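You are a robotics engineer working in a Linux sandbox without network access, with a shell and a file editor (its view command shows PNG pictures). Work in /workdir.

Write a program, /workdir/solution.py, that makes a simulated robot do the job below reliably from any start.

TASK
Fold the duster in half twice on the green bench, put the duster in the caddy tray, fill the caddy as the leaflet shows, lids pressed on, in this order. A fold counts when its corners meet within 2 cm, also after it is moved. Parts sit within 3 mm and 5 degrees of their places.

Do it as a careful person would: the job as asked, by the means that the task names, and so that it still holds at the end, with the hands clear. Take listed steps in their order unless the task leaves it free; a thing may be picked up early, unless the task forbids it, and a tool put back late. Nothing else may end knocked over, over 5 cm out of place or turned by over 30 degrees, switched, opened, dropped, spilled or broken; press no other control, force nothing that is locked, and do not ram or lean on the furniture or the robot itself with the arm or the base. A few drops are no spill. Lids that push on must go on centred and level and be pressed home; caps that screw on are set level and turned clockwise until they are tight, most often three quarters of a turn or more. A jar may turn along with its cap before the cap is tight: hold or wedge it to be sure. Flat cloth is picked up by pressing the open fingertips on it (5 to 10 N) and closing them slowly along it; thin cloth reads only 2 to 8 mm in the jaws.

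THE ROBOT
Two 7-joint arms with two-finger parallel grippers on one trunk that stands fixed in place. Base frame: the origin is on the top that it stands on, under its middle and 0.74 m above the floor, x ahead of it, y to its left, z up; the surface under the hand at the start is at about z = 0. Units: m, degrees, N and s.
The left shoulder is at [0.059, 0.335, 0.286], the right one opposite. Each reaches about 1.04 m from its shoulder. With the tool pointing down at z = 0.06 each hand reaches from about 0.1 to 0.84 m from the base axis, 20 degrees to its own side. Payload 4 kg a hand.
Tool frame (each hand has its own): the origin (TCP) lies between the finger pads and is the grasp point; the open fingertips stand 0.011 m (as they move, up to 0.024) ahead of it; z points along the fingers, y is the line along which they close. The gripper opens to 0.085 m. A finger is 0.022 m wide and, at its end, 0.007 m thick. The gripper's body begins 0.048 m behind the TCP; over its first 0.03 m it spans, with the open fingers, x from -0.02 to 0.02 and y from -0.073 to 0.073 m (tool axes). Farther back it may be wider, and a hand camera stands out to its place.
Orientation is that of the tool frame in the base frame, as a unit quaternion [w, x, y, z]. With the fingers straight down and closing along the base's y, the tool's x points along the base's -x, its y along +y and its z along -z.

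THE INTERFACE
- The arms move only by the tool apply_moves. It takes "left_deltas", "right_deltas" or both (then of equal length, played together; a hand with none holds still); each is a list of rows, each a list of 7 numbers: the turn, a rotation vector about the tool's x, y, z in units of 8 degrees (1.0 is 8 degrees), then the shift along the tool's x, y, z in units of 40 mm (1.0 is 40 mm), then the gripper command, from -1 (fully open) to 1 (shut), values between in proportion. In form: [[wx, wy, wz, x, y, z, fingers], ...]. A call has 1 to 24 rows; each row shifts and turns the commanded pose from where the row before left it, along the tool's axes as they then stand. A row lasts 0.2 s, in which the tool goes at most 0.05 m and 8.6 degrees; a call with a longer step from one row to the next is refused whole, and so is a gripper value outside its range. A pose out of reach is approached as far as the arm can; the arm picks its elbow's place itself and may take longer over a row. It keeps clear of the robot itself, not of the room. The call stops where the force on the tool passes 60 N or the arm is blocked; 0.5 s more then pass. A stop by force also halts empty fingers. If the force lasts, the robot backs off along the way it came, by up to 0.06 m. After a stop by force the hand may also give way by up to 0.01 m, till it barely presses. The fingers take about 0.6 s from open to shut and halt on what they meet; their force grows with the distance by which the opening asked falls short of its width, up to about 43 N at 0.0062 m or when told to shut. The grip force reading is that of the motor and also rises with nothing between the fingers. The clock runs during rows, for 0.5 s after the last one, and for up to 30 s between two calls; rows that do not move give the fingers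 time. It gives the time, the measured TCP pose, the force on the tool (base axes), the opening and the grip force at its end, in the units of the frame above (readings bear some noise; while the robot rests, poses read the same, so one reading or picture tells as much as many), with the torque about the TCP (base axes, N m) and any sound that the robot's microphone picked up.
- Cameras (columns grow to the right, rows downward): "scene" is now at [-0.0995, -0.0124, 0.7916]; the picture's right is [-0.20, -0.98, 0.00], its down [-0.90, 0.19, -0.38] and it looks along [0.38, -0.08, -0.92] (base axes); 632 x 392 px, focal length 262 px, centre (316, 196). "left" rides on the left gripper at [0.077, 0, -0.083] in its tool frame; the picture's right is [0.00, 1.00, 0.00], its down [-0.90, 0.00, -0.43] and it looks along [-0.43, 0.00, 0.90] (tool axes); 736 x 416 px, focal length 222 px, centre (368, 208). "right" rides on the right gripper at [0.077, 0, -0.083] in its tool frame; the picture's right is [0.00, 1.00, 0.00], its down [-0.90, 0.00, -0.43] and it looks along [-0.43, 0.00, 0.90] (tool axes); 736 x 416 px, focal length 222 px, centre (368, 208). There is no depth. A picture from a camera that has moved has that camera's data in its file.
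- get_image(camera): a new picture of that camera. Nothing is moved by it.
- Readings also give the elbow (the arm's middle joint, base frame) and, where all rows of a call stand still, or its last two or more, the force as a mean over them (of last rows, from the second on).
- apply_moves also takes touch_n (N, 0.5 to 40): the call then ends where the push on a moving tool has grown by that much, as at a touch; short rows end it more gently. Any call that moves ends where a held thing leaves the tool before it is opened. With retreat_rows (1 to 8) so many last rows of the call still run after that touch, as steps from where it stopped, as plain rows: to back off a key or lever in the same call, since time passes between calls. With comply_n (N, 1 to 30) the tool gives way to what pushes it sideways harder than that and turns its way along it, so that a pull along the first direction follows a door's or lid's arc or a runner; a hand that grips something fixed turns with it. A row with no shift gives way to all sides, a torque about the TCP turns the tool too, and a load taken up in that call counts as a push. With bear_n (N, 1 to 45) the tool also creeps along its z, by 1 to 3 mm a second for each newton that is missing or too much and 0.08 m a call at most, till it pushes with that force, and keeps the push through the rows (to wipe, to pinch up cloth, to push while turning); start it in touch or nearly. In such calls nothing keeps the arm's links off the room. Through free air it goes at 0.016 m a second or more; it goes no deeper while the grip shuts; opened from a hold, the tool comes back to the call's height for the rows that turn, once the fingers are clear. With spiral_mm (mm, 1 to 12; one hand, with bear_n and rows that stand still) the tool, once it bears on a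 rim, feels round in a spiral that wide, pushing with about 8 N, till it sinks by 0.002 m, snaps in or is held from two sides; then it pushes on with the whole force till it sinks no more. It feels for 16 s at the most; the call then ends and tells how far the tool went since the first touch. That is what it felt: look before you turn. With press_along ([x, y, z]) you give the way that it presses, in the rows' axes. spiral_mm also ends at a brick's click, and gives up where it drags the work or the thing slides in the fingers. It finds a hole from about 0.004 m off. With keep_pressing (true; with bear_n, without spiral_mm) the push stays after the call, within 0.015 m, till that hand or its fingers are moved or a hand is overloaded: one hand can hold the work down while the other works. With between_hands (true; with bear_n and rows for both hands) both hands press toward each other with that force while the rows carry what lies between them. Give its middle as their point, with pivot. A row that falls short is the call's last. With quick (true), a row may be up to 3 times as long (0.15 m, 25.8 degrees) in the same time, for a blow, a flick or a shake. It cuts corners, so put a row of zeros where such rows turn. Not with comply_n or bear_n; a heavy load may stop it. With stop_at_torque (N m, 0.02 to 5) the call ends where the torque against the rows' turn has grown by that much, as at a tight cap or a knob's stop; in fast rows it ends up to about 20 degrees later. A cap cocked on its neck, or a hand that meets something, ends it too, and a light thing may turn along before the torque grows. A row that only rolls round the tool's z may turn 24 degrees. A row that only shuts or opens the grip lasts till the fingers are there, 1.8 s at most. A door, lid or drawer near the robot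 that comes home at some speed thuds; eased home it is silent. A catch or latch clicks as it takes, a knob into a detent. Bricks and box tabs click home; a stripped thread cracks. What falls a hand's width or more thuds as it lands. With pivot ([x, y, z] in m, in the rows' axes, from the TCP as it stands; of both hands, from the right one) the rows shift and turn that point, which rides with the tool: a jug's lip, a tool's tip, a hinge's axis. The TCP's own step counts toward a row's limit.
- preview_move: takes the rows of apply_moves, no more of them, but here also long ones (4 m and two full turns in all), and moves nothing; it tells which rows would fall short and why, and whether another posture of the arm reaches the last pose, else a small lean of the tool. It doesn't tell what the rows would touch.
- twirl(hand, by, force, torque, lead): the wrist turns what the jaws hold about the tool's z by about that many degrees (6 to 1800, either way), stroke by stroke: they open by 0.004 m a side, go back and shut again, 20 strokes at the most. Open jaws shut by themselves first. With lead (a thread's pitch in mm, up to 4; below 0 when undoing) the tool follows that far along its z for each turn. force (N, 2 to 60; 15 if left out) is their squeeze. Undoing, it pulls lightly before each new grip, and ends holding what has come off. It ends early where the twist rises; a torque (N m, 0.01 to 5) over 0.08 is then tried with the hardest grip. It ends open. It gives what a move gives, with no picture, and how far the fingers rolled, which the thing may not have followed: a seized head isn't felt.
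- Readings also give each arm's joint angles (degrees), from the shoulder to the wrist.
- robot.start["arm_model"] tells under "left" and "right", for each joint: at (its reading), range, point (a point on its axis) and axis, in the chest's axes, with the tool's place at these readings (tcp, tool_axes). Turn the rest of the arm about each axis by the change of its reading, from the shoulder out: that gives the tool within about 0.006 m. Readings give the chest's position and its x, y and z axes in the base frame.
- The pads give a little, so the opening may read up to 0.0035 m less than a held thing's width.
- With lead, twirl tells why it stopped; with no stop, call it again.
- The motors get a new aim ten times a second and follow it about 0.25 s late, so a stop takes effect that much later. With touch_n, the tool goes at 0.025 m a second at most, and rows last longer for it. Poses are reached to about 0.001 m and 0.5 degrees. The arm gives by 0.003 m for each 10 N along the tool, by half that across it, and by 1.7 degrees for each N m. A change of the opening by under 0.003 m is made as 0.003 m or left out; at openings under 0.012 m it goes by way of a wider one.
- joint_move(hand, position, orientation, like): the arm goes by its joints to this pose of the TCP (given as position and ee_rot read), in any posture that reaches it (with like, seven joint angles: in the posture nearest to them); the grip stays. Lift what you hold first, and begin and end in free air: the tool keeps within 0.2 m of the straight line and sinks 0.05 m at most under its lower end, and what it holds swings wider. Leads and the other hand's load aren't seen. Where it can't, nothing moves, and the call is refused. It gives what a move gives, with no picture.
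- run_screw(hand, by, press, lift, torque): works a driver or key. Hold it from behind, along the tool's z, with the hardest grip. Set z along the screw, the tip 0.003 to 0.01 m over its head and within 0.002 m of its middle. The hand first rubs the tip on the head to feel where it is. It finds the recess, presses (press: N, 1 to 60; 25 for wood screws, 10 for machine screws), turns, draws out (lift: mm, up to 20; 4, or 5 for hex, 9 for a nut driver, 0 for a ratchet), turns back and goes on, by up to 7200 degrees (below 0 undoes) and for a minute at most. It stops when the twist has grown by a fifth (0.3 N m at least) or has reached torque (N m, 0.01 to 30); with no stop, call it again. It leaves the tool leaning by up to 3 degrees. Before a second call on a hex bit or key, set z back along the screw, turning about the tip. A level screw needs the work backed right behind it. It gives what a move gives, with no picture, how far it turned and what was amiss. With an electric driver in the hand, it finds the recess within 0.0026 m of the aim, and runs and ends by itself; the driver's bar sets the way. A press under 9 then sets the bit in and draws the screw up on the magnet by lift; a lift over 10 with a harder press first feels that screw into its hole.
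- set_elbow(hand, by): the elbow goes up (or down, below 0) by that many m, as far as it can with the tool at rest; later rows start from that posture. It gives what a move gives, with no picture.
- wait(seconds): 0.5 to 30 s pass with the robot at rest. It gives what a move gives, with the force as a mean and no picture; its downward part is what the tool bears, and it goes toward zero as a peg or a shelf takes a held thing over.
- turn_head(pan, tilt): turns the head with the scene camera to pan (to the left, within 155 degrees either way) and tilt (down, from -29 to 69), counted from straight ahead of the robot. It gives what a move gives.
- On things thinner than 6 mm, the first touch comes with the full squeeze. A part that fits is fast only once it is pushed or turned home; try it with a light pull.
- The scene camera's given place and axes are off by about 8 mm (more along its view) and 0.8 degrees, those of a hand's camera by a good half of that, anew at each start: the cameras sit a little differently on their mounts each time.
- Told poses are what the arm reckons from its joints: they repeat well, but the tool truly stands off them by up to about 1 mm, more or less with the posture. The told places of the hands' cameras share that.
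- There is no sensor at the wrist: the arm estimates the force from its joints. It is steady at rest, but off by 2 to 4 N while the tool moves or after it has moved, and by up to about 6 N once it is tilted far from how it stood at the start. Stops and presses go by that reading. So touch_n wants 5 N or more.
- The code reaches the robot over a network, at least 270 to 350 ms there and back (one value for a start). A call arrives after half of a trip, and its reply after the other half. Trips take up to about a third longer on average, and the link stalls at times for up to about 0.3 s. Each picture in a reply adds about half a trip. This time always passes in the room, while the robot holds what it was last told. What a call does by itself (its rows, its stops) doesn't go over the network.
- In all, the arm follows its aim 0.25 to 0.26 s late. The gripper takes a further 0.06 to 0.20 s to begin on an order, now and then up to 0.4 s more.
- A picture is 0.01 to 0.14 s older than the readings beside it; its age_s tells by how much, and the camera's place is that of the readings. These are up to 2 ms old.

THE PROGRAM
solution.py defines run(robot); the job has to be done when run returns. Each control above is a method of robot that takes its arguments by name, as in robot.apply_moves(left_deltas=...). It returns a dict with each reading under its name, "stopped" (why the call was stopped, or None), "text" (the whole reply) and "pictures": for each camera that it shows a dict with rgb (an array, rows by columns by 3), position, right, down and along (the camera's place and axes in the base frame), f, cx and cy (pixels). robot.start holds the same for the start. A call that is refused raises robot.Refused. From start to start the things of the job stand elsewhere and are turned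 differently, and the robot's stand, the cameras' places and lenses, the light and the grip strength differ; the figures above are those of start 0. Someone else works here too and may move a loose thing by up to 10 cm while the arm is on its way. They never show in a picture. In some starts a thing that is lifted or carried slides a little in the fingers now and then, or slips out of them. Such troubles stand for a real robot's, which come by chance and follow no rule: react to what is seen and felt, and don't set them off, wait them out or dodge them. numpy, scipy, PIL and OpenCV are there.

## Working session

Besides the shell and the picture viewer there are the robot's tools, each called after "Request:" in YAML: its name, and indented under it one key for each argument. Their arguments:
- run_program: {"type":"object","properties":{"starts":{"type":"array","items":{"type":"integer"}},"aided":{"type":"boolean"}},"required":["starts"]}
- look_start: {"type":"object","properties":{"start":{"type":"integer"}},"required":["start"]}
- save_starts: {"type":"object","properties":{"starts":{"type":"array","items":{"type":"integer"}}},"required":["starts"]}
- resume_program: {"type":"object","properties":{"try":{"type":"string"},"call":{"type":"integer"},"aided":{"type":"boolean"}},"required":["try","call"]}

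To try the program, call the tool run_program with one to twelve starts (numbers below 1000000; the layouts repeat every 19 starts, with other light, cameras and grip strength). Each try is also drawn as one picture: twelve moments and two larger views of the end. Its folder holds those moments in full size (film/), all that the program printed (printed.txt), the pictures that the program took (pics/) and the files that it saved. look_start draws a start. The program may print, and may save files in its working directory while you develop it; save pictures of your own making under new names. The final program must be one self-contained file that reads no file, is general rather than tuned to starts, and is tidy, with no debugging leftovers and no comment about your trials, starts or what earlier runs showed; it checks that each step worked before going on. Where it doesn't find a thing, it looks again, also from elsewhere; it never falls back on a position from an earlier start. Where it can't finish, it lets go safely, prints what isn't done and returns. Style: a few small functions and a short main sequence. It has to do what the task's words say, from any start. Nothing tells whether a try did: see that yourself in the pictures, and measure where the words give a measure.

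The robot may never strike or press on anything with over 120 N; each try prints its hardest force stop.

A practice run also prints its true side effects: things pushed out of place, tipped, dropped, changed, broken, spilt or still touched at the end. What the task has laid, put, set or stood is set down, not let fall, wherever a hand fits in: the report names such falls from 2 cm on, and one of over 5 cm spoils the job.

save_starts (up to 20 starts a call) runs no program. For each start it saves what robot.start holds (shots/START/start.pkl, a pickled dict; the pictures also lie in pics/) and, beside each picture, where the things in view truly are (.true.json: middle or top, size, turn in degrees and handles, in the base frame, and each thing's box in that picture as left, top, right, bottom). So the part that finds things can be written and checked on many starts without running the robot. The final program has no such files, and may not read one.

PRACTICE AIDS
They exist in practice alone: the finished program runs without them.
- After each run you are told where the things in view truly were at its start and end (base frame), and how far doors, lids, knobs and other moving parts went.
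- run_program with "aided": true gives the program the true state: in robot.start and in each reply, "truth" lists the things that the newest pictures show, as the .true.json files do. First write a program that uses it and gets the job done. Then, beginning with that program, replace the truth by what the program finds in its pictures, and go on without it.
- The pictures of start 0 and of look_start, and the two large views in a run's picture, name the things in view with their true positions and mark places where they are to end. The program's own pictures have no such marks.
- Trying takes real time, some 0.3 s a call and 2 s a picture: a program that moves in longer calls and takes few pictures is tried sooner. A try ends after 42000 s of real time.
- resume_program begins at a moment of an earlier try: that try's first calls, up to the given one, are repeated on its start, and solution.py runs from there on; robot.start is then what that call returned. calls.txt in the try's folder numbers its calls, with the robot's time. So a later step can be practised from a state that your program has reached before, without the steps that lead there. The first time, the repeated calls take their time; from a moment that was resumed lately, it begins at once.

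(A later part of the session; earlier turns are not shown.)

Request:
run_program:
  starts: [437,439,441,442,443,444,445,446,447,448]
  aided: false

```text
start 437: the program ran to its end; ended at 1140 s after 504 calls; force stops 0; side effects: none; picture: runs/043_start437/film.png
truly, at the start (base frame, m): duster middle [0.365, 0.42, 0.017], its own corners [[0.29, 0.347, 0.012], [0.268, 0.432, 0.014], [0.429, 0.43, 0.001], [0.409, 0.327, 0.001]], 25% lying open; green bench top [0.375, -0.085, 0.0], turned 90.0 degrees; caddy tray top [0.415, -0.028, 0.018], turned 90.0 degrees; small oil bottle middle [0.147, -0.386, 0.015], turned -90.0 degrees; small cleaner bottle middle [0.269, -0.431, 0.015], turned 180.0 degrees; small cream bottle middle [0.278, -0.203, 0.053], turned 119.0 degrees; polish tin middle [0.195, 0.052, 0.022], turned -177.0 degrees; polish tin middle [0.272, -0.048, 0.026], turned 83.0 degrees; shine brush middle [0.187, -0.301, 0.023], turned 127.0 degrees; polish knob middle [0.357, -0.447, 0.014], turned -37.0 degrees; polish lid middle [0.466, -0.357, 0.017], turned 21.0 degrees; polish lid middle [0.201, -0.122, 0.016], turned -10.0 degrees; care caddy middle [0.415, -0.107, 0.026], turned -90.0 degrees; caddy board middle [0.365, -0.155, 0.006], turned -90.0 degrees; caddy leaflet middle [0.664, -0.065, 0.133], turned -93.0 degrees; leather coin purse middle [0.405, 0.596, 0.008], turned -4.0 degrees
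truly, at the end (base frame, m): duster middle [0.409, -0.019, 0.021], its own corners [[0.345, 0.057, 0.024], [0.351, 0.059, 0.019], [0.341, 0.058, 0.02], [0.342, 0.056, 0.022]], 27% lying open; green bench top [0.375, -0.085, 0.0], turned 90.0 degrees; caddy tray top [0.41, -0.03, 0.018], turned 89.0 degrees; small oil bottle middle [0.479, -0.164, 0.059], turned -141.0 degrees; small cleaner bottle middle [0.478, -0.212, 0.059], turned 158.0 degrees; small cream bottle middle [0.477, -0.26, 0.059], turned 149.0 degrees; polish tin middle [0.412, -0.172, 0.032], turned -147.0 degrees; polish tin middle [0.411, -0.25, 0.032], turned 72.0 degrees; shine brush middle [0.343, -0.186, 0.034], turned 89.0 degrees; polish knob middle [0.342, -0.26, 0.041], turned 80.0 degrees; polish lid middle [0.412, -0.172, 0.042], turned 13.0 degrees; polish lid middle [0.411, -0.25, 0.042], turned 21.0 degrees; caddy board middle [0.365, -0.155, 0.006], turned -90.0 degrees; care caddy middle [0.409, -0.109, 0.026], turned -91.0 degrees; leather coin purse middle [0.405, 0.596, 0.008], turned -4.0 degrees; balm tin middle [0.275, 0.596, 0.008], turned -85.0 degrees
truly, parts that move: brown mailer right lid wing turns from 90 (shut) to 0 (open) degrees: 0 at the start, 0 to 0 on the way, 0 at the end; brown mailer right inner wall turns from 90 (shut) to 0 (open) degrees: 0 at the start, 0 to 0 on the way, 0 at the end; brown mailer right outer wall turns from 90 (shut) to 0 (open) degrees: -0 at the start, -0 to -0 on the way, -0 at the end
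black tin: stopped in row 14 (right hand): the held thing left the tool; the commanded pose is now the measured one; trying again
brown tin: stopped in row 11 (right hand): the held thing left the tool; the commanded pose is now the measured one; trying again
brown tin: the brown tin does not sit in its place; trying again
The duster lies folded in the tray and the caddy is filled.

start 439: the program ran to its end; ended at 870 s after 406 calls; force stops 0; side effects: none; picture: runs/043_start439/film.png
truly, at the start (base frame, m): duster middle [0.385, 0.302, 0.017], its own corners [[0.294, 0.245, 0.001], [0.292, 0.323, 0.018], [0.478, 0.327, 0.001], [0.451, 0.223, 0.001]], 25% lying open; green bench top [0.375, -0.185, 0.0], turned 90.0 degrees; caddy tray top [0.415, -0.128, 0.018], turned 90.0 degrees; small oil bottle middle [0.335, -0.545, 0.015], turned -1.0 degrees; small cleaner bottle middle [0.305, -0.423, 0.053], turned 77.0 degrees; small cream bottle middle [0.383, -0.432, 0.053], turned -52.0 degrees; polish tin middle [0.213, -0.021, 0.026], turned -176.0 degrees; polish tin middle [0.192, -0.11, 0.021], turned 115.0 degrees; shine brush middle [0.234, -0.507, 0.023], turned 149.0 degrees; polish knob middle [0.413, -0.547, 0.014], turned -157.0 degrees; polish lid middle [0.26, -0.311, 0.017], turned -22.0 degrees; polish lid middle [0.225, -0.192, 0.017], turned -94.0 degrees; care caddy middle [0.415, -0.207, 0.026], turned -90.0 degrees; caddy board middle [0.365, -0.255, 0.006], turned -90.0 degrees; caddy leaflet middle [0.648, -0.245, 0.133], turned -89.0 degrees
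truly, at the end (base frame, m): duster middle [0.416, -0.122, 0.022], its own corners [[0.35, -0.049, 0.024], [0.36, -0.041, 0.019], [0.345, -0.051, 0.02], [0.345, -0.052, 0.022]], 27% lying open; green bench top [0.375, -0.185, 0.0], turned 90.0 degrees; caddy tray top [0.415, -0.128, 0.018], turned 90.0 degrees; small oil bottle middle [0.485, -0.261, 0.059], turned -150.0 degrees; small cleaner bottle middle [0.486, -0.31, 0.059], turned 99.0 degrees; small cream bottle middle [0.486, -0.358, 0.059], turned -49.0 degrees; polish tin middle [0.418, -0.271, 0.032], turned 164.0 degrees; polish tin middle [0.419, -0.349, 0.032], turned 120.0 degrees; shine brush middle [0.35, -0.285, 0.034], turned 90.0 degrees; polish knob middle [0.35, -0.36, 0.041], turned 98.0 degrees; polish lid middle [0.418, -0.271, 0.042], turned -19.0 degrees; polish lid middle [0.419, -0.349, 0.042], turned -92.0 degrees; caddy board middle [0.365, -0.255, 0.006], turned -90.0 degrees; care caddy middle [0.415, -0.207, 0.026], turned -90.0 degrees; leather coin purse middle [0.405, 0.496, 0.008], turned -4.0 degrees; caddy leaflet middle [0.648, -0.245, 0.133], turned -89.0 degrees
truly, parts that move: brown mailer right inner wall turns from 90 (shut) to 0 (open) degrees: 0 at the start, 0 to 0 on the way, 0 at the end; brown mailer right outer wall turns from 90 (shut) to 0 (open) degrees: -0 at the start, -0 to -0 on the way, -0 at the end; brown mailer right wall top turns from 90 (shut) to 0 (open) degrees: 0 at the start, 0 to 0 on the way, 0 at the end
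The duster lies folded in the tray and the caddy is filled.

start 441: the program ran to its end; ended at 959 s after 448 calls; force stops 0; side effects: none; picture: runs/043_start441/film.png
truly, at the start (base frame, m): duster middle [0.388, 0.344, 0.018], its own corners [[0.303, 0.277, 0.014], [0.295, 0.354, 0.008], [0.446, 0.356, 0.001], [0.433, 0.251, 0.001]], 21% lying open; green bench top [0.375, -0.135, 0.0], turned 90.0 degrees; caddy tray top [0.415, -0.078, 0.018], turned 90.0 degrees; small oil bottle middle [0.364, -0.49, 0.015], turned 2.0 degrees; small cleaner bottle middle [0.482, -0.374, 0.053], turned 83.0 degrees; small cream bottle middle [0.434, -0.481, 0.015], turned -1.0 degrees; polish tin middle [0.222, 0.009, 0.026], turned -70.0 degrees; polish tin middle [0.329, -0.39, 0.026], turned -174.0 degrees; shine brush middle [0.206, -0.412, 0.028], turned 162.0 degrees; polish knob middle [0.495, -0.502, 0.014], turned 0.0 degrees; polish lid middle [0.21, -0.311, 0.017], turned 163.0 degrees; polish lid middle [0.25, -0.181, 0.017], turned 90.0 degrees; care caddy middle [0.415, -0.157, 0.026], turned -90.0 degrees; caddy board middle [0.365, -0.205, 0.006], turned -90.0 degrees; caddy leaflet middle [0.661, -0.147, 0.133], turned -88.0 degrees
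truly, at the end (base frame, m): duster middle [0.415, -0.071, 0.021], its own corners [[0.35, 0.004, 0.024], [0.357, 0.007, 0.019], [0.348, 0.003, 0.02], [0.348, 0.002, 0.022]], 27% lying open; green bench top [0.375, -0.135, 0.0], turned 90.0 degrees; caddy tray top [0.415, -0.078, 0.018], turned 90.0 degrees; small oil bottle middle [0.486, -0.212, 0.059], turned -45.0 degrees; small cleaner bottle middle [0.485, -0.26, 0.059], turned 76.0 degrees; small cream bottle middle [0.485, -0.308, 0.059], turned 81.0 degrees; polish tin middle [0.419, -0.22, 0.032], turned -76.0 degrees; polish tin middle [0.418, -0.299, 0.032], turned -161.0 degrees; shine brush middle [0.35, -0.234, 0.034], turned 90.0 degrees; polish knob middle [0.349, -0.31, 0.041], turned 57.0 degrees; polish lid middle [0.419, -0.22, 0.042], turned 164.0 degrees; polish lid middle [0.418, -0.299, 0.042], turned 99.0 degrees; caddy board middle [0.365, -0.205, 0.006], turned -90.0 degrees; care caddy middle [0.415, -0.157, 0.026], turned -90.0 degrees; leather coin purse middle [0.405, 0.546, 0.008], turned -4.0 degrees; balm tin middle [0.275, 0.546, 0.008], turned -85.0 degrees
truly, parts that move: brown mailer right inner wall turns from 90 (shut) to 0 (open) degrees: 0 at the start, 0 to 0 on the way, 0 at the end; brown mailer right outer wall turns from 90 (shut) to 0 (open) degrees: -0 at the start, -0 to -0 on the way, -0 at the end; brown mailer right wall top turns from 90 (shut) to 0 (open) degrees: 0 at the start, 0 to 0 on the way, 0 at the end
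brown tin: the brown tin is not where it should be; trying again
brush: the brush does not sit in its place; trying again
The duster lies folded in the tray and the caddy is filled.

start 442: the program ran to its end; ended at 1052 s after 385 calls; force stops 0; side effects: none; picture: runs/043_start442/film.png
truly, at the start (base frame, m): duster middle [0.403, 0.285, 0.016], its own corners [[0.307, 0.26, 0.001], [0.335, 0.347, 0.01], [0.473, 0.258, 0.001], [0.415, 0.185, 0.001]], 25% lying open; green bench top [0.375, -0.185, 0.0], turned 90.0 degrees; caddy tray top [0.415, -0.128, 0.018], turned 90.0 degrees; small oil bottle middle [0.269, -0.388, 0.053], turned 101.0 degrees; small cleaner bottle middle [0.571, -0.509, 0.015], turned -112.0 degrees; small cream bottle middle [0.47, -0.549, 0.015], turned -179.0 degrees; polish tin middle [0.208, -0.05, 0.026], turned -23.0 degrees; polish tin middle [0.192, -0.128, 0.021], turned -96.0 degrees; shine brush middle [0.194, -0.45, 0.025], turned 162.0 degrees; polish knob middle [0.315, -0.553, 0.014], turned -170.0 degrees; polish lid middle [0.228, -0.31, 0.017], turned 36.0 degrees; polish lid middle [0.25, -0.231, 0.017], turned 90.0 degrees; care caddy middle [0.415, -0.207, 0.026], turned -90.0 degrees; caddy board middle [0.365, -0.255, 0.006], turned -90.0 degrees; caddy leaflet middle [0.666, -0.244, 0.133], turned -91.0 degrees
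truly, at the end (base frame, m): duster middle [0.409, -0.122, 0.021], its own corners [[0.339, -0.052, 0.024], [0.344, -0.05, 0.019], [0.335, -0.051, 0.02], [0.337, -0.054, 0.022]], 26% lying open; green bench top [0.375, -0.185, 0.0], turned 90.0 degrees; caddy tray top [0.415, -0.128, 0.018], turned 90.0 degrees; small oil bottle middle [0.485, -0.261, 0.059], turned 91.0 degrees; small cleaner bottle middle [0.575, -0.471, 0.015], turned 66.0 degrees; small cream bottle middle [0.47, -0.549, 0.015], turned -179.0 degrees; polish tin middle [0.419, -0.27, 0.032], turned -63.0 degrees; polish tin middle [0.419, -0.349, 0.032], turned -98.0 degrees; shine brush middle [0.194, -0.45, 0.025], turned 162.0 degrees; polish knob middle [0.315, -0.553, 0.014], turned -170.0 degrees; polish lid middle [0.419, -0.27, 0.042], turned 48.0 degrees; polish lid middle [0.419, -0.349, 0.042], turned 78.0 degrees; caddy board middle [0.365, -0.255, 0.006], turned -90.0 degrees; care caddy middle [0.415, -0.207, 0.026], turned -90.0 degrees; leather coin purse middle [0.405, 0.496, 0.008], turned -4.0 degrees; caddy leaflet middle [0.666, -0.244, 0.133], turned -91.0 degrees
truly, parts that move: brown mailer right lid wing turns from 90 (shut) to 0 (open) degrees: 0 at the start, 0 to 0 on the way, 0 at the end; brown mailer right inner wall turns from 90 (shut) to 0 (open) degrees: 0 at the start, 0 to 0 on the way, 0 at the end; brown mailer right wall top turns from 90 (shut) to 0 (open) degrees: 0 at the start, 0 to 0 on the way, 0 at the end
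cleaner bottle: stopped in row 8 (right hand): the held thing left the tool; the commanded pose is now the measured one; trying again
cleaner bottle: no way to take the cleaner bottle; trying again
cleaner bottle: no way to take the cleaner bottle; trying again
cleaner bottle: no way to take the cleaner bottle; trying again
cleaner bottle: no way to take the cleaner bottle; trying again
cleaner bottle: no way to take the cleaner bottle; trying again
Not done: fill the caddy (the cleaner bottle is not in its place).

start 443: the program ran to its end; ended at 854 s after 385 calls; force stops 0; side effects: none; picture: runs/043_start443/film.png
truly, at the start (base frame, m): duster middle [0.351, 0.312, 0.018], its own corners [[0.27, 0.253, 0.003], [0.262, 0.338, 0.017], [0.457, 0.339, 0.001], [0.426, 0.237, 0.001]], 25% lying open; green bench top [0.375, -0.185, 0.0], turned 90.0 degrees; caddy tray top [0.415, -0.128, 0.018], turned 90.0 degrees; small oil bottle middle [0.218, -0.531, 0.015], turned 0.0 degrees; small cleaner bottle middle [0.213, -0.439, 0.053], turned -131.0 degrees; small cream bottle middle [0.378, -0.417, 0.053], turned -77.0 degrees; polish tin middle [0.216, -0.031, 0.026], turned -171.0 degrees; polish tin middle [0.275, -0.105, 0.026], turned -167.0 degrees; shine brush middle [0.443, -0.52, 0.014], turned 6.0 degrees; polish knob middle [0.312, -0.48, 0.035], turned 154.0 degrees; polish lid middle [0.24, -0.338, 0.017], turned 67.0 degrees; polish lid middle [0.2, -0.24, 0.015], turned 103.0 degrees; care caddy middle [0.415, -0.207, 0.026], turned -90.0 degrees; caddy board middle [0.365, -0.255, 0.006], turned -90.0 degrees; caddy leaflet middle [0.652, -0.183, 0.133], turned -89.0 degrees
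truly, at the end (base frame, m): duster middle [0.417, -0.118, 0.021], its own corners [[0.357, -0.038, 0.025], [0.362, -0.039, 0.019], [0.355, -0.037, 0.021], [0.354, -0.04, 0.024]], 27% lying open; green bench top [0.375, -0.185, 0.0], turned 90.0 degrees; caddy tray top [0.415, -0.128, 0.018], turned 90.0 degrees; small oil bottle middle [0.485, -0.261, 0.059], turned -4.0 degrees; small cleaner bottle middle [0.486, -0.309, 0.059], turned -139.0 degrees; small cream bottle middle [0.485, -0.358, 0.059], turned -78.0 degrees; polish tin middle [0.419, -0.27, 0.032], turned 171.0 degrees; polish tin middle [0.419, -0.348, 0.032], turned -173.0 degrees; shine brush middle [0.349, -0.284, 0.034], turned 90.0 degrees; polish knob middle [0.35, -0.359, 0.041], turned 152.0 degrees; polish lid middle [0.419, -0.27, 0.042], turned 78.0 degrees; polish lid middle [0.419, -0.348, 0.042], turned 105.0 degrees; caddy board middle [0.365, -0.255, 0.006], turned -90.0 degrees; care caddy middle [0.415, -0.207, 0.026], turned -90.0 degrees; leather coin purse middle [0.405, 0.496, 0.008], turned -4.0 degrees; balm tin middle [0.275, 0.496, 0.008], turned -85.0 degrees
truly, parts that move: brown mailer right inner wall turns from 90 (shut) to 0 (open) degrees: 0 at the start, 0 to 0 on the way, 0 at the end; brown mailer right front ear turns from 90 (shut) to 0 (open) degrees: -0 at the start, -0 to -0 on the way, -0 at the end; brown mailer right wall top turns from 90 (shut) to 0 (open) degrees: 0 at the start, 0 to 0 on the way, 0 at the end
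oil bottle: stopped in row 24 (right hand): the held thing left the tool; the commanded pose is now the measured one; trying again
The duster lies folded in the tray and the caddy is filled.

start 444: the program ran to its end; ended at 767 s after 379 calls; force stops 0; side effects: none; picture: runs/043_start444/film.png
truly, at the start (base frame, m): duster middle [0.412, 0.358, 0.016], its own corners [[0.336, 0.304, 0.001], [0.322, 0.392, 0.011], [0.485, 0.348, 0.001], [0.445, 0.264, 0.001]], 25% lying open; green bench top [0.375, -0.085, 0.0], turned 90.0 degrees; caddy tray top [0.415, -0.028, 0.018], turned 90.0 degrees; small oil bottle middle [0.386, -0.407, 0.041], turned -50.0 degrees; small cleaner bottle middle [0.522, -0.345, 0.053], turned -94.0 degrees; small cream bottle middle [0.328, -0.431, 0.015], turned 0.0 degrees; polish tin middle [0.231, 0.093, 0.021], turned -31.0 degrees; polish tin middle [0.213, -0.015, 0.026], turned -40.0 degrees; shine brush middle [0.209, -0.311, 0.028], turned 47.0 degrees; polish knob middle [0.218, -0.386, 0.035], turned -31.0 degrees; polish lid middle [0.25, -0.217, 0.017], turned 90.0 degrees; polish lid middle [0.25, -0.131, 0.017], turned 90.0 degrees; caddy leaflet middle [0.648, -0.082, 0.133], turned -92.0 degrees; care caddy middle [0.415, -0.107, 0.026], turned -90.0 degrees; caddy board middle [0.365, -0.155, 0.006], turned -90.0 degrees
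truly, at the end (base frame, m): duster middle [0.413, -0.02, 0.021], its own corners [[0.347, 0.054, 0.024], [0.354, 0.058, 0.019], [0.348, 0.057, 0.019], [0.346, 0.052, 0.022]], 27% lying open; green bench top [0.375, -0.085, 0.0], turned 90.0 degrees; caddy tray top [0.415, -0.028, 0.018], turned 90.0 degrees; small oil bottle middle [0.486, -0.161, 0.059], turned -36.0 degrees; small cleaner bottle middle [0.486, -0.21, 0.059], turned -66.0 degrees; small cream bottle middle [0.485, -0.257, 0.059], turned -27.0 degrees; polish tin middle [0.418, -0.171, 0.032], turned -34.0 degrees; polish tin middle [0.418, -0.249, 0.032], turned -35.0 degrees; shine brush middle [0.35, -0.184, 0.034], turned 91.0 degrees; polish knob middle [0.35, -0.259, 0.041], turned -39.0 degrees; polish lid middle [0.418, -0.171, 0.042], turned 105.0 degrees; polish lid middle [0.418, -0.249, 0.042], turned 81.0 degrees; caddy board middle [0.365, -0.155, 0.006], turned -90.0 degrees; care caddy middle [0.415, -0.107, 0.026], turned -90.0 degrees; leather coin purse middle [0.405, 0.596, 0.008], turned -4.0 degrees; caddy leaflet middle [0.648, -0.082, 0.133], turned -92.0 degrees
truly, parts that move: brown mailer right inner wall turns from 90 (shut) to 0 (open) degrees: 0 at the start, 0 to 0 on the way, 0 at the end; brown mailer right outer wall turns from 90 (shut) to 0 (open) degrees: -0 at the start, -0 to -0 on the way, -0 at the end; brown mailer right front ear turns from 90 (shut) to 0 (open) degrees: -0 at the start, -0 to -0 on the way, -0 at the end
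The duster lies folded in the tray and the caddy is filled.

start 445: the program ran to its end; ended at 827 s after 371 calls; force stops 0; side effects: none; picture: runs/043_start445/film.png
truly, at the start (base frame, m): duster middle [0.329, 0.331, 0.017], its own corners [[0.239, 0.271, 0.006], [0.24, 0.351, 0.009], [0.41, 0.35, 0.001], [0.349, 0.234, 0.001]], 25% lying open; green bench top [0.375, -0.185, 0.0], turned 90.0 degrees; caddy tray top [0.415, -0.128, 0.018], turned 90.0 degrees; small oil bottle middle [0.452, -0.418, 0.053], turned -179.0 degrees; small cleaner bottle middle [0.504, -0.44, 0.053], turned -78.0 degrees; small cream bottle middle [0.315, -0.532, 0.015], turned -176.0 degrees; polish tin middle [0.256, -0.041, 0.026], turned -117.0 degrees; polish tin middle [0.25, -0.145, 0.026], turned -90.0 degrees; shine brush middle [0.165, -0.433, 0.014], turned 77.0 degrees; polish knob middle [0.373, -0.43, 0.035], turned 89.0 degrees; polish lid middle [0.221, -0.317, 0.017], turned -162.0 degrees; polish lid middle [0.214, -0.237, 0.017], turned 175.0 degrees; caddy leaflet middle [0.675, -0.188, 0.133], turned -90.0 degrees; care caddy middle [0.415, -0.207, 0.026], turned -90.0 degrees; caddy board middle [0.365, -0.255, 0.006], turned -90.0 degrees
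truly, at the end (base frame, m): duster middle [0.414, -0.12, 0.021], its own corners [[0.347, -0.046, 0.024], [0.354, -0.043, 0.019], [0.345, -0.044, 0.019], [0.344, -0.047, 0.022]], 26% lying open; green bench top [0.375, -0.185, 0.0], turned 90.0 degrees; caddy tray top [0.415, -0.128, 0.018], turned 90.0 degrees; small oil bottle middle [0.485, -0.262, 0.059], turned 179.0 degrees; small cleaner bottle middle [0.485, -0.31, 0.059], turned -40.0 degrees; small cream bottle middle [0.485, -0.358, 0.059], turned 176.0 degrees; polish tin middle [0.418, -0.272, 0.032], turned -155.0 degrees; polish tin middle [0.418, -0.348, 0.032], turned -91.0 degrees; shine brush middle [0.349, -0.285, 0.034], turned 90.0 degrees; polish knob middle [0.349, -0.359, 0.041], turned 104.0 degrees; polish lid middle [0.418, -0.272, 0.042], turned -172.0 degrees; polish lid middle [0.418, -0.348, 0.042], turned -173.0 degrees; caddy board middle [0.365, -0.255, 0.006], turned -90.0 degrees; care caddy middle [0.415, -0.207, 0.026], turned -90.0 degrees; leather coin purse middle [0.405, 0.496, 0.008], turned -4.0 degrees; balm tin middle [0.275, 0.496, 0.008], turned -85.0 degrees
truly, parts that move: brown mailer right inner wall turns from 90 (shut) to 0 (open) degrees: 0 at the start, 0 to 0 on the way, 0 at the end; brown mailer right wall top turns from 90 (shut) to 0 (open) degrees: 0 at the start, 0 to 0 on the way, 0 at the end; brown mailer right lid wing turns from 90 (shut) to 0 (open) degrees: 0 at the start, 0 to 0 on the way, 0 at the end
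The duster lies folded in the tray and the caddy is filled.

start 446: the program ran to its end; ended at 808 s after 379 calls; force stops 0; side effects: none; picture: runs/043_start446/film.png
truly, at the start (base frame, m): duster middle [0.386, 0.369, 0.02], its own corners [[0.314, 0.285, 0.023], [0.292, 0.362, 0.003], [0.452, 0.376, 0.001], [0.446, 0.29, 0.001]], 22% lying open; green bench top [0.325, -0.135, 0.0], turned 90.0 degrees; caddy tray top [0.365, -0.078, 0.018], turned 90.0 degrees; small oil bottle middle [0.375, -0.395, 0.053], turned -90.0 degrees; small cleaner bottle middle [0.304, -0.398, 0.053], turned 67.0 degrees; small cream bottle middle [0.253, -0.502, 0.015], turned 0.0 degrees; polish tin middle [0.163, 0.011, 0.026], turned -155.0 degrees; polish tin middle [0.192, -0.105, 0.026], turned 150.0 degrees; polish knob middle [0.451, -0.387, 0.035], turned 124.0 degrees; polish lid middle [0.2, -0.267, 0.017], turned 90.0 degrees; polish lid middle [0.2, -0.181, 0.017], turned 90.0 degrees; caddy leaflet middle [0.613, -0.191, 0.133], turned -88.0 degrees; care caddy middle [0.365, -0.157, 0.026], turned -90.0 degrees; caddy board middle [0.315, -0.205, 0.006], turned -90.0 degrees
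truly, at the end (base frame, m): duster middle [0.364, -0.072, 0.021], its own corners [[0.296, -0.001, 0.024], [0.303, 0.005, 0.019], [0.292, -0.001, 0.021], [0.29, -0.003, 0.021]], 27% lying open; green bench top [0.325, -0.135, 0.0], turned 90.0 degrees; caddy tray top [0.365, -0.078, 0.018], turned 90.0 degrees; small oil bottle middle [0.436, -0.212, 0.059], turned -92.0 degrees; small cleaner bottle middle [0.435, -0.259, 0.059], turned 67.0 degrees; small cream bottle middle [0.435, -0.308, 0.059], turned -21.0 degrees; polish tin middle [0.369, -0.221, 0.032], turned -165.0 degrees; polish tin middle [0.368, -0.298, 0.032], turned 157.0 degrees; shine brush middle [0.3, -0.235, 0.034], turned -90.0 degrees; polish knob middle [0.3, -0.31, 0.041], turned 121.0 degrees; polish lid middle [0.369, -0.221, 0.042], turned 89.0 degrees; polish lid middle [0.368, -0.298, 0.042], turned 93.0 degrees; caddy board middle [0.315, -0.205, 0.006], turned -90.0 degrees; care caddy middle [0.365, -0.157, 0.026], turned -90.0 degrees; leather coin purse middle [0.355, 0.546, 0.008], turned -4.0 degrees; caddy leaflet middle [0.613, -0.191, 0.133], turned -88.0 degrees
truly, parts that move: brown mailer right inner wall turns from 90 (shut) to 0 (open) degrees: 0 at the start, 0 to 0 on the way, 0 at the end; brown mailer right wall top turns from 90 (shut) to 0 (open) degrees: 0 at the start, 0 to 0 on the way, 0 at the end
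brown lid: the brown lid is not where it should be; trying again
The duster lies folded in the tray and the caddy is filled.

start 447: the program ran to its end; ended at 1063 s after 460 calls; force stops 0; side effects: none; picture: runs/043_start447/film.png
truly, at the start (base frame, m): duster middle [0.441, 0.405, 0.019], its own corners [[0.345, 0.358, 0.005], [0.352, 0.431, 0.021], [0.513, 0.407, 0.001], [0.47, 0.313, 0.001]], 22% lying open; green bench top [0.375, -0.085, 0.0], turned 90.0 degrees; caddy tray top [0.415, -0.028, 0.018], turned 90.0 degrees; small oil bottle middle [0.475, -0.448, 0.015], turned -1.0 degrees; small cleaner bottle middle [0.471, -0.32, 0.053], turned -169.0 degrees; small cream bottle middle [0.401, -0.351, 0.053], turned 106.0 degrees; polish tin middle [0.228, 0.046, 0.026], turned 33.0 degrees; polish tin middle [0.195, -0.053, 0.022], turned -79.0 degrees; shine brush middle [0.222, -0.296, 0.028], turned 14.0 degrees; polish knob middle [0.265, -0.365, 0.035], turned 45.0 degrees; polish lid middle [0.199, -0.215, 0.015], turned -52.0 degrees; polish lid middle [0.208, -0.129, 0.017], turned -83.0 degrees; care caddy middle [0.415, -0.107, 0.026], turned -90.0 degrees; caddy board middle [0.365, -0.155, 0.006], turned -90.0 degrees; caddy leaflet middle [0.66, -0.137, 0.133], turned -85.0 degrees
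truly, at the end (base frame, m): duster middle [0.414, -0.026, 0.021], its own corners [[0.343, 0.043, 0.024], [0.352, 0.051, 0.019], [0.344, 0.046, 0.022], [0.34, 0.041, 0.023]], 26% lying open; green bench top [0.375, -0.085, 0.0], turned 90.0 degrees; caddy tray top [0.415, -0.028, 0.018], turned 90.0 degrees; small oil bottle middle [0.485, -0.161, 0.059], turned -44.0 degrees; small cleaner bottle middle [0.485, -0.21, 0.059], turned -153.0 degrees; small cream bottle middle [0.771, -0.477, 0.015], turned 165.0 degrees; polish tin middle [0.419, -0.171, 0.032], turned 72.0 degrees; polish tin middle [0.419, -0.248, 0.032], turned -77.0 degrees; shine brush middle [0.222, -0.296, 0.028], turned 14.0 degrees; polish knob middle [0.265, -0.365, 0.035], turned 45.0 degrees; polish lid middle [0.419, -0.171, 0.042], turned -49.0 degrees; polish lid middle [0.419, -0.248, 0.042], turned -81.0 degrees; leather coin purse middle [0.405, 0.596, 0.008], turned -4.0 degrees; balm tin middle [0.275, 0.596, 0.008], turned -85.0 degrees; caddy leaflet middle [0.66, -0.137, 0.133], turned -85.0 degrees
truly, parts that move: brown mailer right inner wall turns from 90 (shut) to 0 (open) degrees: 0 at the start, 0 to 0 on the way, 0 at the end; brown mailer right lid wing turns from 90 (shut) to 0 (open) degrees: 0 at the start, 0 to 0 on the way, 0 at the end
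cream bottle: stopped in row 6 (right hand): the held thing left the tool; the commanded pose is now the measured one; trying again
cream bottle: the cream bottle is not in the fingers; trying again
cream bottle: no way to take the cream bottle; trying again
cream bottle: the cream bottle is not in the fingers; trying again
cream bottle: no way to take the cream bottle; trying again
cream bottle: the cream bottle is not where it should be; trying again
Not done: fill the caddy (the cream bottle is not in its place).

start 448: the program ran to its end; ended at 769 s after 369 calls; force stops 0; side effects: none; picture: runs/043_start448/film.png
truly, at the start (base frame, m): duster middle [0.379, 0.326, 0.018], its own corners [[0.305, 0.291, 0.001], [0.297, 0.374, 0.004], [0.428, 0.318, 0.001], [0.387, 0.228, 0.001]], 25% lying open; green bench top [0.325, -0.135, 0.0], turned 90.0 degrees; caddy tray top [0.365, -0.078, 0.018], turned 90.0 degrees; small oil bottle middle [0.445, -0.492, 0.015], turned -1.0 degrees; small cleaner bottle middle [0.375, -0.374, 0.053], turned 85.0 degrees; small cream bottle middle [0.338, -0.421, 0.053], turned -10.0 degrees; polish tin middle [0.2, -0.01, 0.026], turned -90.0 degrees; polish tin middle [0.2, -0.095, 0.026], turned -90.0 degrees; shine brush middle [0.157, -0.412, 0.028], turned 84.0 degrees; polish knob middle [0.271, -0.419, 0.035], turned 89.0 degrees; polish lid middle [0.188, -0.288, 0.017], turned -101.0 degrees; polish lid middle [0.171, -0.174, 0.017], turned 169.0 degrees; caddy leaflet middle [0.609, -0.124, 0.133], turned -85.0 degrees; care caddy middle [0.365, -0.157, 0.026], turned -90.0 degrees; caddy board middle [0.315, -0.205, 0.006], turned -90.0 degrees
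truly, at the end (base frame, m): duster middle [0.368, -0.065, 0.022], its own corners [[0.308, 0.013, 0.025], [0.316, 0.016, 0.021], [0.303, 0.012, 0.019], [0.303, 0.01, 0.023]], 27% lying open; green bench top [0.325, -0.135, 0.0], turned 90.0 degrees; caddy tray top [0.365, -0.078, 0.018], turned 90.0 degrees; small oil bottle middle [0.435, -0.213, 0.059], turned 9.0 degrees; small cleaner bottle middle [0.435, -0.259, 0.059], turned 90.0 degrees; small cream bottle middle [0.437, -0.307, 0.059], turned -70.0 degrees; polish tin middle [0.369, -0.222, 0.032], turned -117.0 degrees; polish tin middle [0.369, -0.299, 0.032], turned -91.0 degrees; shine brush middle [0.299, -0.236, 0.034], turned 90.0 degrees; polish knob middle [0.299, -0.309, 0.041], turned 74.0 degrees; polish lid middle [0.369, -0.222, 0.042], turned -92.0 degrees; polish lid middle [0.369, -0.299, 0.042], turned 176.0 degrees; caddy board middle [0.315, -0.205, 0.006], turned -90.0 degrees; care caddy middle [0.366, -0.157, 0.026], turned -90.0 degrees; leather coin purse middle [0.355, 0.546, 0.008], turned -4.0 degrees; caddy leaflet middle [0.609, -0.124, 0.133], turned -85.0 degrees
truly, parts that move: brown mailer right lid wing turns from 90 (shut) to 0 (open) degrees: 0 at the start, 0 to 0 on the way, 0 at the end; brown mailer right inner wall turns from 90 (shut) to 0 (open) degrees: 0 at the start, 0 to 0 on the way, 0 at the end; brown mailer right outer wall turns from 90 (shut) to 0 (open) degrees: -0 at the start, -0 to -0 on the way, -0 at the end; brown mailer right front ear turns from 90 (shut) to 0 (open) degrees: -0 at the start, -0 to -0 on the way, -0 at the end; brown mailer right wall top turns from 90 (shut) to 0 (open) degrees: 0 at the start, 0 to 0 on the way, 0 at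 the end
The duster lies folded in the tray and the caddy is filled.
```

```bash
cd /workdir && cp solution.py dev/fallback_043.py && cat src/60_plan.py src/70_fill.py
```

```text
# ---------------------------------------------------------------- planning how to move a part

HAND = "right"
REACHES_IN = (0.011, 0), (0.007, 0), (0.004, 0), (0.002, 0.005)    # how far the pads go past a hold, and aside of it


@dataclass
class Move:
    """How a part is to be held, as the tool's pose in its frame, and where it is to go."""
    part: Part
    grip: np.ndarray
    width: float
    goal: np.ndarray = None
    homeward: bool = False

    @property
    def opening(self):
        return min(self.width + 0.016, FULL_OPEN)

    def backed(self, tool, share=1.0):
        """The pose from which the hand closes in on this one, just clear of the part."""
        return shifted(tool, -share * (0.03 + self.part.height / 2) * unit(tool[..., :3, 2] - Z))


def fitness(rig, move, tools):
    """Cost of gripping or letting go at these tool poses; infinite where the arm has no room or reach."""
    cost = (angle_between(tools[:, :3, 2], -Z) / 35) ** 2 + 6 * np.abs(tools[:, 2, 1])
    cost[tools[:, 2, 2] > -0.4] = np.inf
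    for back, jaws in ((0, move.width), (0, move.opening), (0.4, move.opening), (1, move.opening)):
        live = np.nonzero(np.isfinite(cost))[0]
        joints = rig.arms[HAND].elbow_up(move.backed(tools[live], back))
        centres, radii = arm_balls(joints, move.backed(tools[live], back), hand_balls(jaws))
        span, room = norm(joints[:, 2] - joints[:, 0]), rig.gaps(centres, radii, [move.part])
        aside = rig.gaps(centres + 0.012 * Z, radii, [move.part])
        fine = (span > 0.256) & (span < 0.7) & (room > 0.0008) & (rig.own_gaps(centres, radii) > 0.012)
        cost[live] += np.where(fine, np.exp(-np.abs(aside) / 0.005) + np.exp(-np.abs(room) / 0.001) + 0.3 * np.exp((0.256 - span) / 0.015), np.inf)
    return cost


def picks_of(rig, part):
    """Ways to take a part where it lies: cost, move and the grip's turn about the part's axis, the cheapest first."""
    picks = []
    for rank, (height, width, spins) in enumerate(part.holds):
        for pitch, (depth, aside) in itertools.product((0, 15, 22, *range(30, 155, 15)), REACHES_IN):
            for lean in {pitch, -pitch}:
                axes = downward(0, lean)
                grip = pose(Z * height - axes @ (np.sign(lean * (90 - pitch)) * aside, 0, fingertip(width) - depth), axes)
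                grips = np.array([spun(spin) @ grip for spin in spins])
                if (part.frame @ grips)[:, 2, 2].min() < -0.4:
                    costs = 2 * rank + 0.008 / depth + fitness(rig, Move(part, grip, width), part.frame @ grips)
                    picks += [(costs[i], Move(part, grips[i], width), spins[i]) for i in np.argsort(costs)[:4] if costs[i] < np.inf]
    return sorted(picks, key=lambda pick: pick[0])


def free_spots(rig, part):
    """Level places, clear of other things and handy for the arm, nearest to the part first."""
    spots = apply(rig.room.board, [(x, y, 0) for x in np.arange(-0.2, 0.2, 0.02) for y in np.arange(-0.5, 0.5, 0.02)])
    spots[:, 2] = ground(rig, spots)
    around = spots[:, None] + [(part.size / 2 + 0.012) * heading(a) for a in range(0, 360, 30)]
    reach = norm((spots - rig.arms[HAND].points[1])[:, :2])
    fine = (ground(rig, around) == spots[:, 2:]).all(axis=1) & (spots[:, 2] < 0.02) & (reach > 0.29) & (reach < 0.62)
    fine &= rig.room.distance(spots + 0.12 * Z) > 0.075
    for other in rig.parts:
        if other is not part and other.frame is not None:
            fine &= norm((spots - other.middle(other.frame))[:, :2]) > (part.size + other.size) / 2 + 0.015
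    spots, chosen = spots[fine], []
    for spot in spots[np.argsort(norm(spots - part.frame[:3, 3]))]:
        if len(chosen) < 7 and all(norm(spot - other) > 0.09 for other in chosen):
            chosen.append(spot)
    return chosen


def goals_of(rig, part, spin, tilt, spot):
    """Poses for a part gripped with this turn: at home, or else resting on a spot, tipped about the line of the jaws."""
    if spot is None:
        return np.array([rig.room.caddy @ part.home @ spun(yaw) for yaw in range(0, 360, 30 if part.round else 180)])
    turns = Rotation.from_euler("ZYZ", [(yaw, t, -spin) for yaw in range(0, 360, 30) for t in {tilt, -tilt}], degrees=True)
    return rested(rig, part, np.tile(spot, (len(turns), 1)), turns)


def moves_to(rig, part, picks, tilt, spot):
    """Moves to such goals that have room at both ends, the cheapest first."""
    moves = []
    for cost, move, spin in picks:
        if len(moves) > (200 if tilt else 60) or angle_between(move.grip[:3, 2], -Z) > 66 + tilt:
            continue
        goals, pick = goals_of(rig, part, spin, tilt, spot), part.frame @ move.grip
        turning = turned_by(inv(pick) @ goals @ move.grip) + turned_by(inv(rig.tool(HAND)) @ pick) / 2
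        costs = cost + turning / 120 + fitness(rig, move, goals @ move.grip)
        moves += [(costs[i], replace(move, goal=goals[i], homeward=spot is None))
                  for i in np.argsort(costs)[:12 if tilt else 2] if costs[i] < np.inf]
    return [move for _, move in sorted(moves, key=lambda m: m[0])]


def carry_path(rig, move, pick):
    """Tool poses from the pick to just over the goal: round the shoulder, and as low as the hand and its load allow."""
    start, end = shifted(pick, 0.015 * Z), shifted(move.goal @ move.grip, (0.025 if move.homeward else 0.015) * Z)
    shoulder = level(rig.arms[HAND].points[1])
    radii = [level(frame[:3, 3]) - shoulder for frame in (start, end)]
    midway = pose(shoulder + unit(sum(radii)) * norm(radii).mean() + Z * (start[2, 3] + end[2, 3]) / 2,
                  Slerp((0, 1), Rotation.from_matrix([start[:3, :3], end[:3, :3]]))(0.5).as_matrix())
    load = apply(inv(move.grip), move.part.shape.hull[::3])
    balls = np.vstack([hand_balls(move.width), np.c_[load, np.zeros(len(load))]])
    rows = spaced([np.array([start, midway, end])], 0.05, 25, ease=False)[0]

    def gaps(top):
        return rig.gaps(apply(np.array([raised(row, top) for row in rows]), balls[:, :3]), balls[:, 3], [move.part])

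    wanted = np.minimum(gaps(0.21) - 0.001, 0.011)
    top = next(top for top in np.linspace(0.03, 0.21, 13) if (gaps(top) > wanted).all())
    return [*(raised(frame, top) for frame in (start, midway, end)), end]


def playable(rig, move):
    """The tool's poses from closing in to backing off, if the arm can play them all; else None."""
    pick, place = move.part.frame @ move.grip, move.goal @ move.grip
    path = [move.backed(pick), pick, *carry_path(rig, move, pick), place, move.backed(place)]
    rig.opening[HAND] = move.opening
    return path if len(rig.traces(HAND, rough_rows(path)[0], [move.part])[0]) else None


def options(rig, part, stops, budget):
    """First moves, with their paths, of the routes that take a part home with so many stops to stand it up or turn it."""
    if part.round and abs(part.frame[2, 2]) < 0.999:
        part.frame = part.frame @ spun(bearing(part.frame[2, :2]))
    frame, picks = part.frame, picks_of(rig, part)
    tilts = [part.lying] * (stops > 1) + [0]
    for tilt, spot in itertools.product(tilts, free_spots(rig, part)) if stops else [(0, None)] * bool(frame[2, 2] > 0.9999):
        dead_ends = [frame] if stops and norm(level(part.middle(frame) - spot)) < 0.04 and tilt else []
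        fresh = (move for move in moves_to(rig, part, picks, tilt, spot) if not any(alike(part, move.goal, goal) for goal in dead_ends))
        for move, _ in zip(itertools.islice(fresh, 12 if stops else 30), budget):
            if path := playable(rig, move):
                part.frame = move.goal
                leads_home = not stops or next(options(rig, part, stops - 1, budget), None)
                part.frame = frame
                if leads_home:
                    yield move, path
                else:
                    dead_ends.append(move.goal)


def alike(part, a, b):
    return angle_between(a[:3, 2], b[:3, 2]) < 40 and (part.round or abs(a[:3, 0] @ b[:3, 0]) > 0.75)


def plan_move(rig, part):
    """The first move on the shortest route home, and the way to its start."""
    for stops in range(4):
        for move, path in itertools.islice(options(rig, part, stops, iter(range(150))), 6):
            rig.opening[HAND] = move.opening
            if way := rig.way(HAND, path, [part]):
                return move, way
    raise Trouble(f"no way to take the {part.name}")
# ---------------------------------------------------------------- filling the caddy

# Places to look from: x and y from the caddy's middle, height, yaw and lean.
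SURVEY = {"right": [(0, -0.08, 0.17, 0, -10), (-0.11, -0.25, 0.2, 0, -12), (-0.05, -0.34, 0.18, -90, -15),
                    (-0.10, 0.02, 0.17, -90, -15), (-0.08, -0.10, 0.18, -180, 0)],
          "left": [(-0.07, 0.15, 0.17, 180, -15), (-0.05, 0.08, 0.17, 270, -15)]}
CLOSE = (10, 7, 5, 3, 3, 2, 2)


def view(rig, hand, place):
    rig.travel(hand, pose(rig.room.board[:3, 3] + place[:3], downward(*place[3:])))
    return look(rig, hand)


def survey(rig, parts, pictures=None):
    """Find these parts anew."""
    rig.jaws({HAND: FULL_OPEN})
    pictures = pictures or [view(rig, HAND, place) for place in SURVEY[HAND]]
    track_caddy(rig, pictures, 0.005, (12, 9, 6, 4, 3, 2, 2))
    find_parts(rig, parts, pictures)
    for part in parts:
        if part.frame is not None and not part.seated(rig.room.caddy) and (rest := settled(rig, part, part.frame)) is not None:
            part.frame = rest
    log('  survey', rig.robot.n, [p.name for p in parts if p.frame is None])


def look_at(rig, part, spreads):
    """Fit a part's pose again to a close picture."""
    frame, quality = refine(part, part.frame, [look(rig, HAND)], spreads, CLOSE)
    note(rig, 'look', part, frame, quality, part.frame)
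    if quality < 0.2:
        raise Trouble(f"the {part.name} is not where it should be")
    part.frame = frame


def take(rig, move):
    """From just above the part, look closely, close in and grip it."""
    part = move.part
    flat = settled(rig, part, part.frame) is not None
    look_at(rig, part, (0.004, 0.004, 1e-5, 1e-5, 1e-5, 0.1) if flat else (0.002, 0.002, 0.0005, 0.02, 0.02, 0.03))
    pick = part.frame @ move.grip
    rig.glide({HAND: [move.backed(pick, 0.8)]}, 0.08)
    if rig.glide({HAND: [pick]}, 0.025, touch_n=7) and norm(rig.tool(HAND)[:3, 3] - pick[:3, 3]) > 0.003:
        raise Trouble(f"the fingers met something beside the {part.name}")
    rig.jaws({HAND: move.width - 0.008}, 6)
    log('  gripped', round(rig.width(HAND) - move.width, 4), rig.state['right_gripper_force'])
    if abs(rig.width(HAND) - move.width + 0.001) > 0.004:
        raise Trouble(f"the {part.name} is not in the fingers")
    grip = inv(part.frame) @ rig.tool(HAND)
    move.grip = shifted(grip, -grip[:3, 1] * (grip[:3, 1] @ grip[:3, 3]))


def check_grip(rig, move):
    """See whether the part has slid along the fingers, and where the caddy is."""
    part, picture, tool = move.part, look(rig, HAND), rig.tool(HAND)
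    part.frame, along = tool @ inv(move.grip), tool[:3, 2]
    fits = [refine(part, shifted(part.frame, slid * along), [picture], (0.001, 0.001, 0.002, 0.01, 0.01, 0.01), (4, 3, 2, 2))
            for slid in (0, -0.016, -0.008, 0.008, 0.016)]
    frame, quality = max(fits, key=lambda fit: fit[1])
    if quality > 1.5 * fits[0][1]:
        part.frame = shifted(part.frame, along * (along @ (frame - part.frame)[:3, 3]))
    note(rig, 'held', part, part.frame, quality, tool @ inv(move.grip))
    log('  inhand', [round(float(f[1]), 2) for f in fits])
    move.grip = inv(part.frame) @ tool
    if move.homeward:
        before = rig.room.caddy
        if not track_caddy(rig, [picture]):
            raise Trouble("the caddy is not where it was")
        move.goal = rig.room.caddy @ inv(before) @ move.goal


def put(rig, move):
    """Lower the part onto its goal, feeling for the pocket if it lands on the rim, and let go. Gives how much too high it stayed."""
    place = move.goal @ move.grip
    rig.settle(HAND, shifted(place, 0.016 * Z), 0.0003)
    rig.glide({HAND: [shifted(place, -0.01 * Z)]}, 0.012, touch_n=6)
    log('  touched', True, ((rig.tool(HAND) - place)[:3, 3] * 1000).round(1), rig.force(HAND))
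    if move.homeward and rig.tool(HAND)[2, 3] - place[2, 3] > 0.004:
        rig.play({HAND: [[0] * 6 + [rig.command(HAND)]] * 4}, bear_n=10, spiral_mm=4, press_along=(-rig.tool(HAND)[2, :3]).tolist())
        log('  SPIRAL', ((rig.tool(HAND) - place)[:3, 3] * 1000).round(1), rig.force(HAND))
    proud = rig.tool(HAND)[2, 3] - place[2, 3]
    rig.jaws({HAND: move.opening}, 4)
    rig.glide({HAND: [move.backed(rig.tool(HAND))]}, 0.08)
    move.part.frame = move.goal
    return proud


def press_lid(rig, part):
    """Push a lid with the shut fingertips on its middle, harder and harder until it snaps on."""
    top = pose(apply(part.frame, Z * part.height) + Z * fingertip(0), downward(bearing(-rig.tool(HAND)[:3, 0])))
    rig.jaws({HAND: 0})
    rig.travel(HAND, shifted(top, 0.02 * Z), top, ignore=rig.parts)
    rig.glide({HAND: [shifted(top, -0.004 * Z)]}, 0.012, touch_n=6)
    for force in (20, 30, 38, 45):
        rig.play({HAND: [[0] * 6 + [1]] * 8}, bear_n=force)
        log('  lid press', force, ((rig.tool(HAND) - top)[:3, 3] * 1000).round(1), rig.force(HAND))
        if "snap" in rig.heard:
            break
    rig.glide({HAND: [shifted(top, 0.03 * Z)]}, 0.05)
    if "snap" not in rig.heard:
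        raise Trouble(f"the {part.name} has not snapped on")


def move_part(rig, part):
    """Make one move with a part: into its place, or into a better pose for that."""
    move, way = plan_move(rig, part)
    log(part.name, 'call', rig.robot.n, 't', rig.robot.t, 'home', move.homeward, 'tilt', round(angle_between(part.frame[:3, 2], Z)), 'pitch', [round(angle_between((f @ move.grip)[:3, 2], -Z)) for f in (part.frame, move.goal)], 'swings', len(way[1]))
    rig.jaws({HAND: move.opening})
    rig.go(HAND, way)
    take(rig, move)
    try:
        rig.glide({HAND: carry_path(rig, move, rig.tool(HAND))}, 0.12)
        check_grip(rig, move)
    except Trouble:
        if rig.width(HAND) > move.width - 0.005:
            rig.glide({HAND: [shifted(rig.tool(HAND), -0.15 * Z)]}, 0.025, touch_n=6)
        raise
    proud = put(rig, move)
    look_at(rig, part, (0.002, 0.002, 0.002, 0.05, 0.05, 0.05))
    if not move.homeward:
        part.frame = settled(rig, part, part.frame)
    elif proud < 0.004 and part.seated(rig.room.caddy, 1.35):
        part.frame = move.goal
    else:
        raise Trouble(f"the {part.name} does not sit in its place")


def let_go(rig, hand):
    """Open the fingers a little and lift the hand clear."""
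    with suppress(Trouble):
        rig.jaws({hand: min(rig.width(hand) + 0.016, FULL_OPEN)}, 3)
    with suppress(Trouble):
        rig.glide({hand: [raised(rig.tool(hand), min(rig.tool(hand)[2, 3] + 0.07, 0.16))]}, 0.08)


def fit_part(rig, part):
    """Get a part into its place, and a lid pressed on."""
    rig.heard.clear()
    for _ in range(12):
        try:
            if part.frame is None:
                survey(rig, rig.parts[rig.parts.index(part):])
            elif not part.seated(rig.room.caddy):
                move_part(rig, part)
            else:
                return press_lid(rig, part) if part.name.endswith("lid") else None
        except Trouble as trouble:
            log('TROUBLE', trouble)
            print(f"{part.name}: {trouble}; trying again")
            part.frame = None
            let_go(rig, HAND)
    raise Trouble(f"the {part.name} is not in its place")
```

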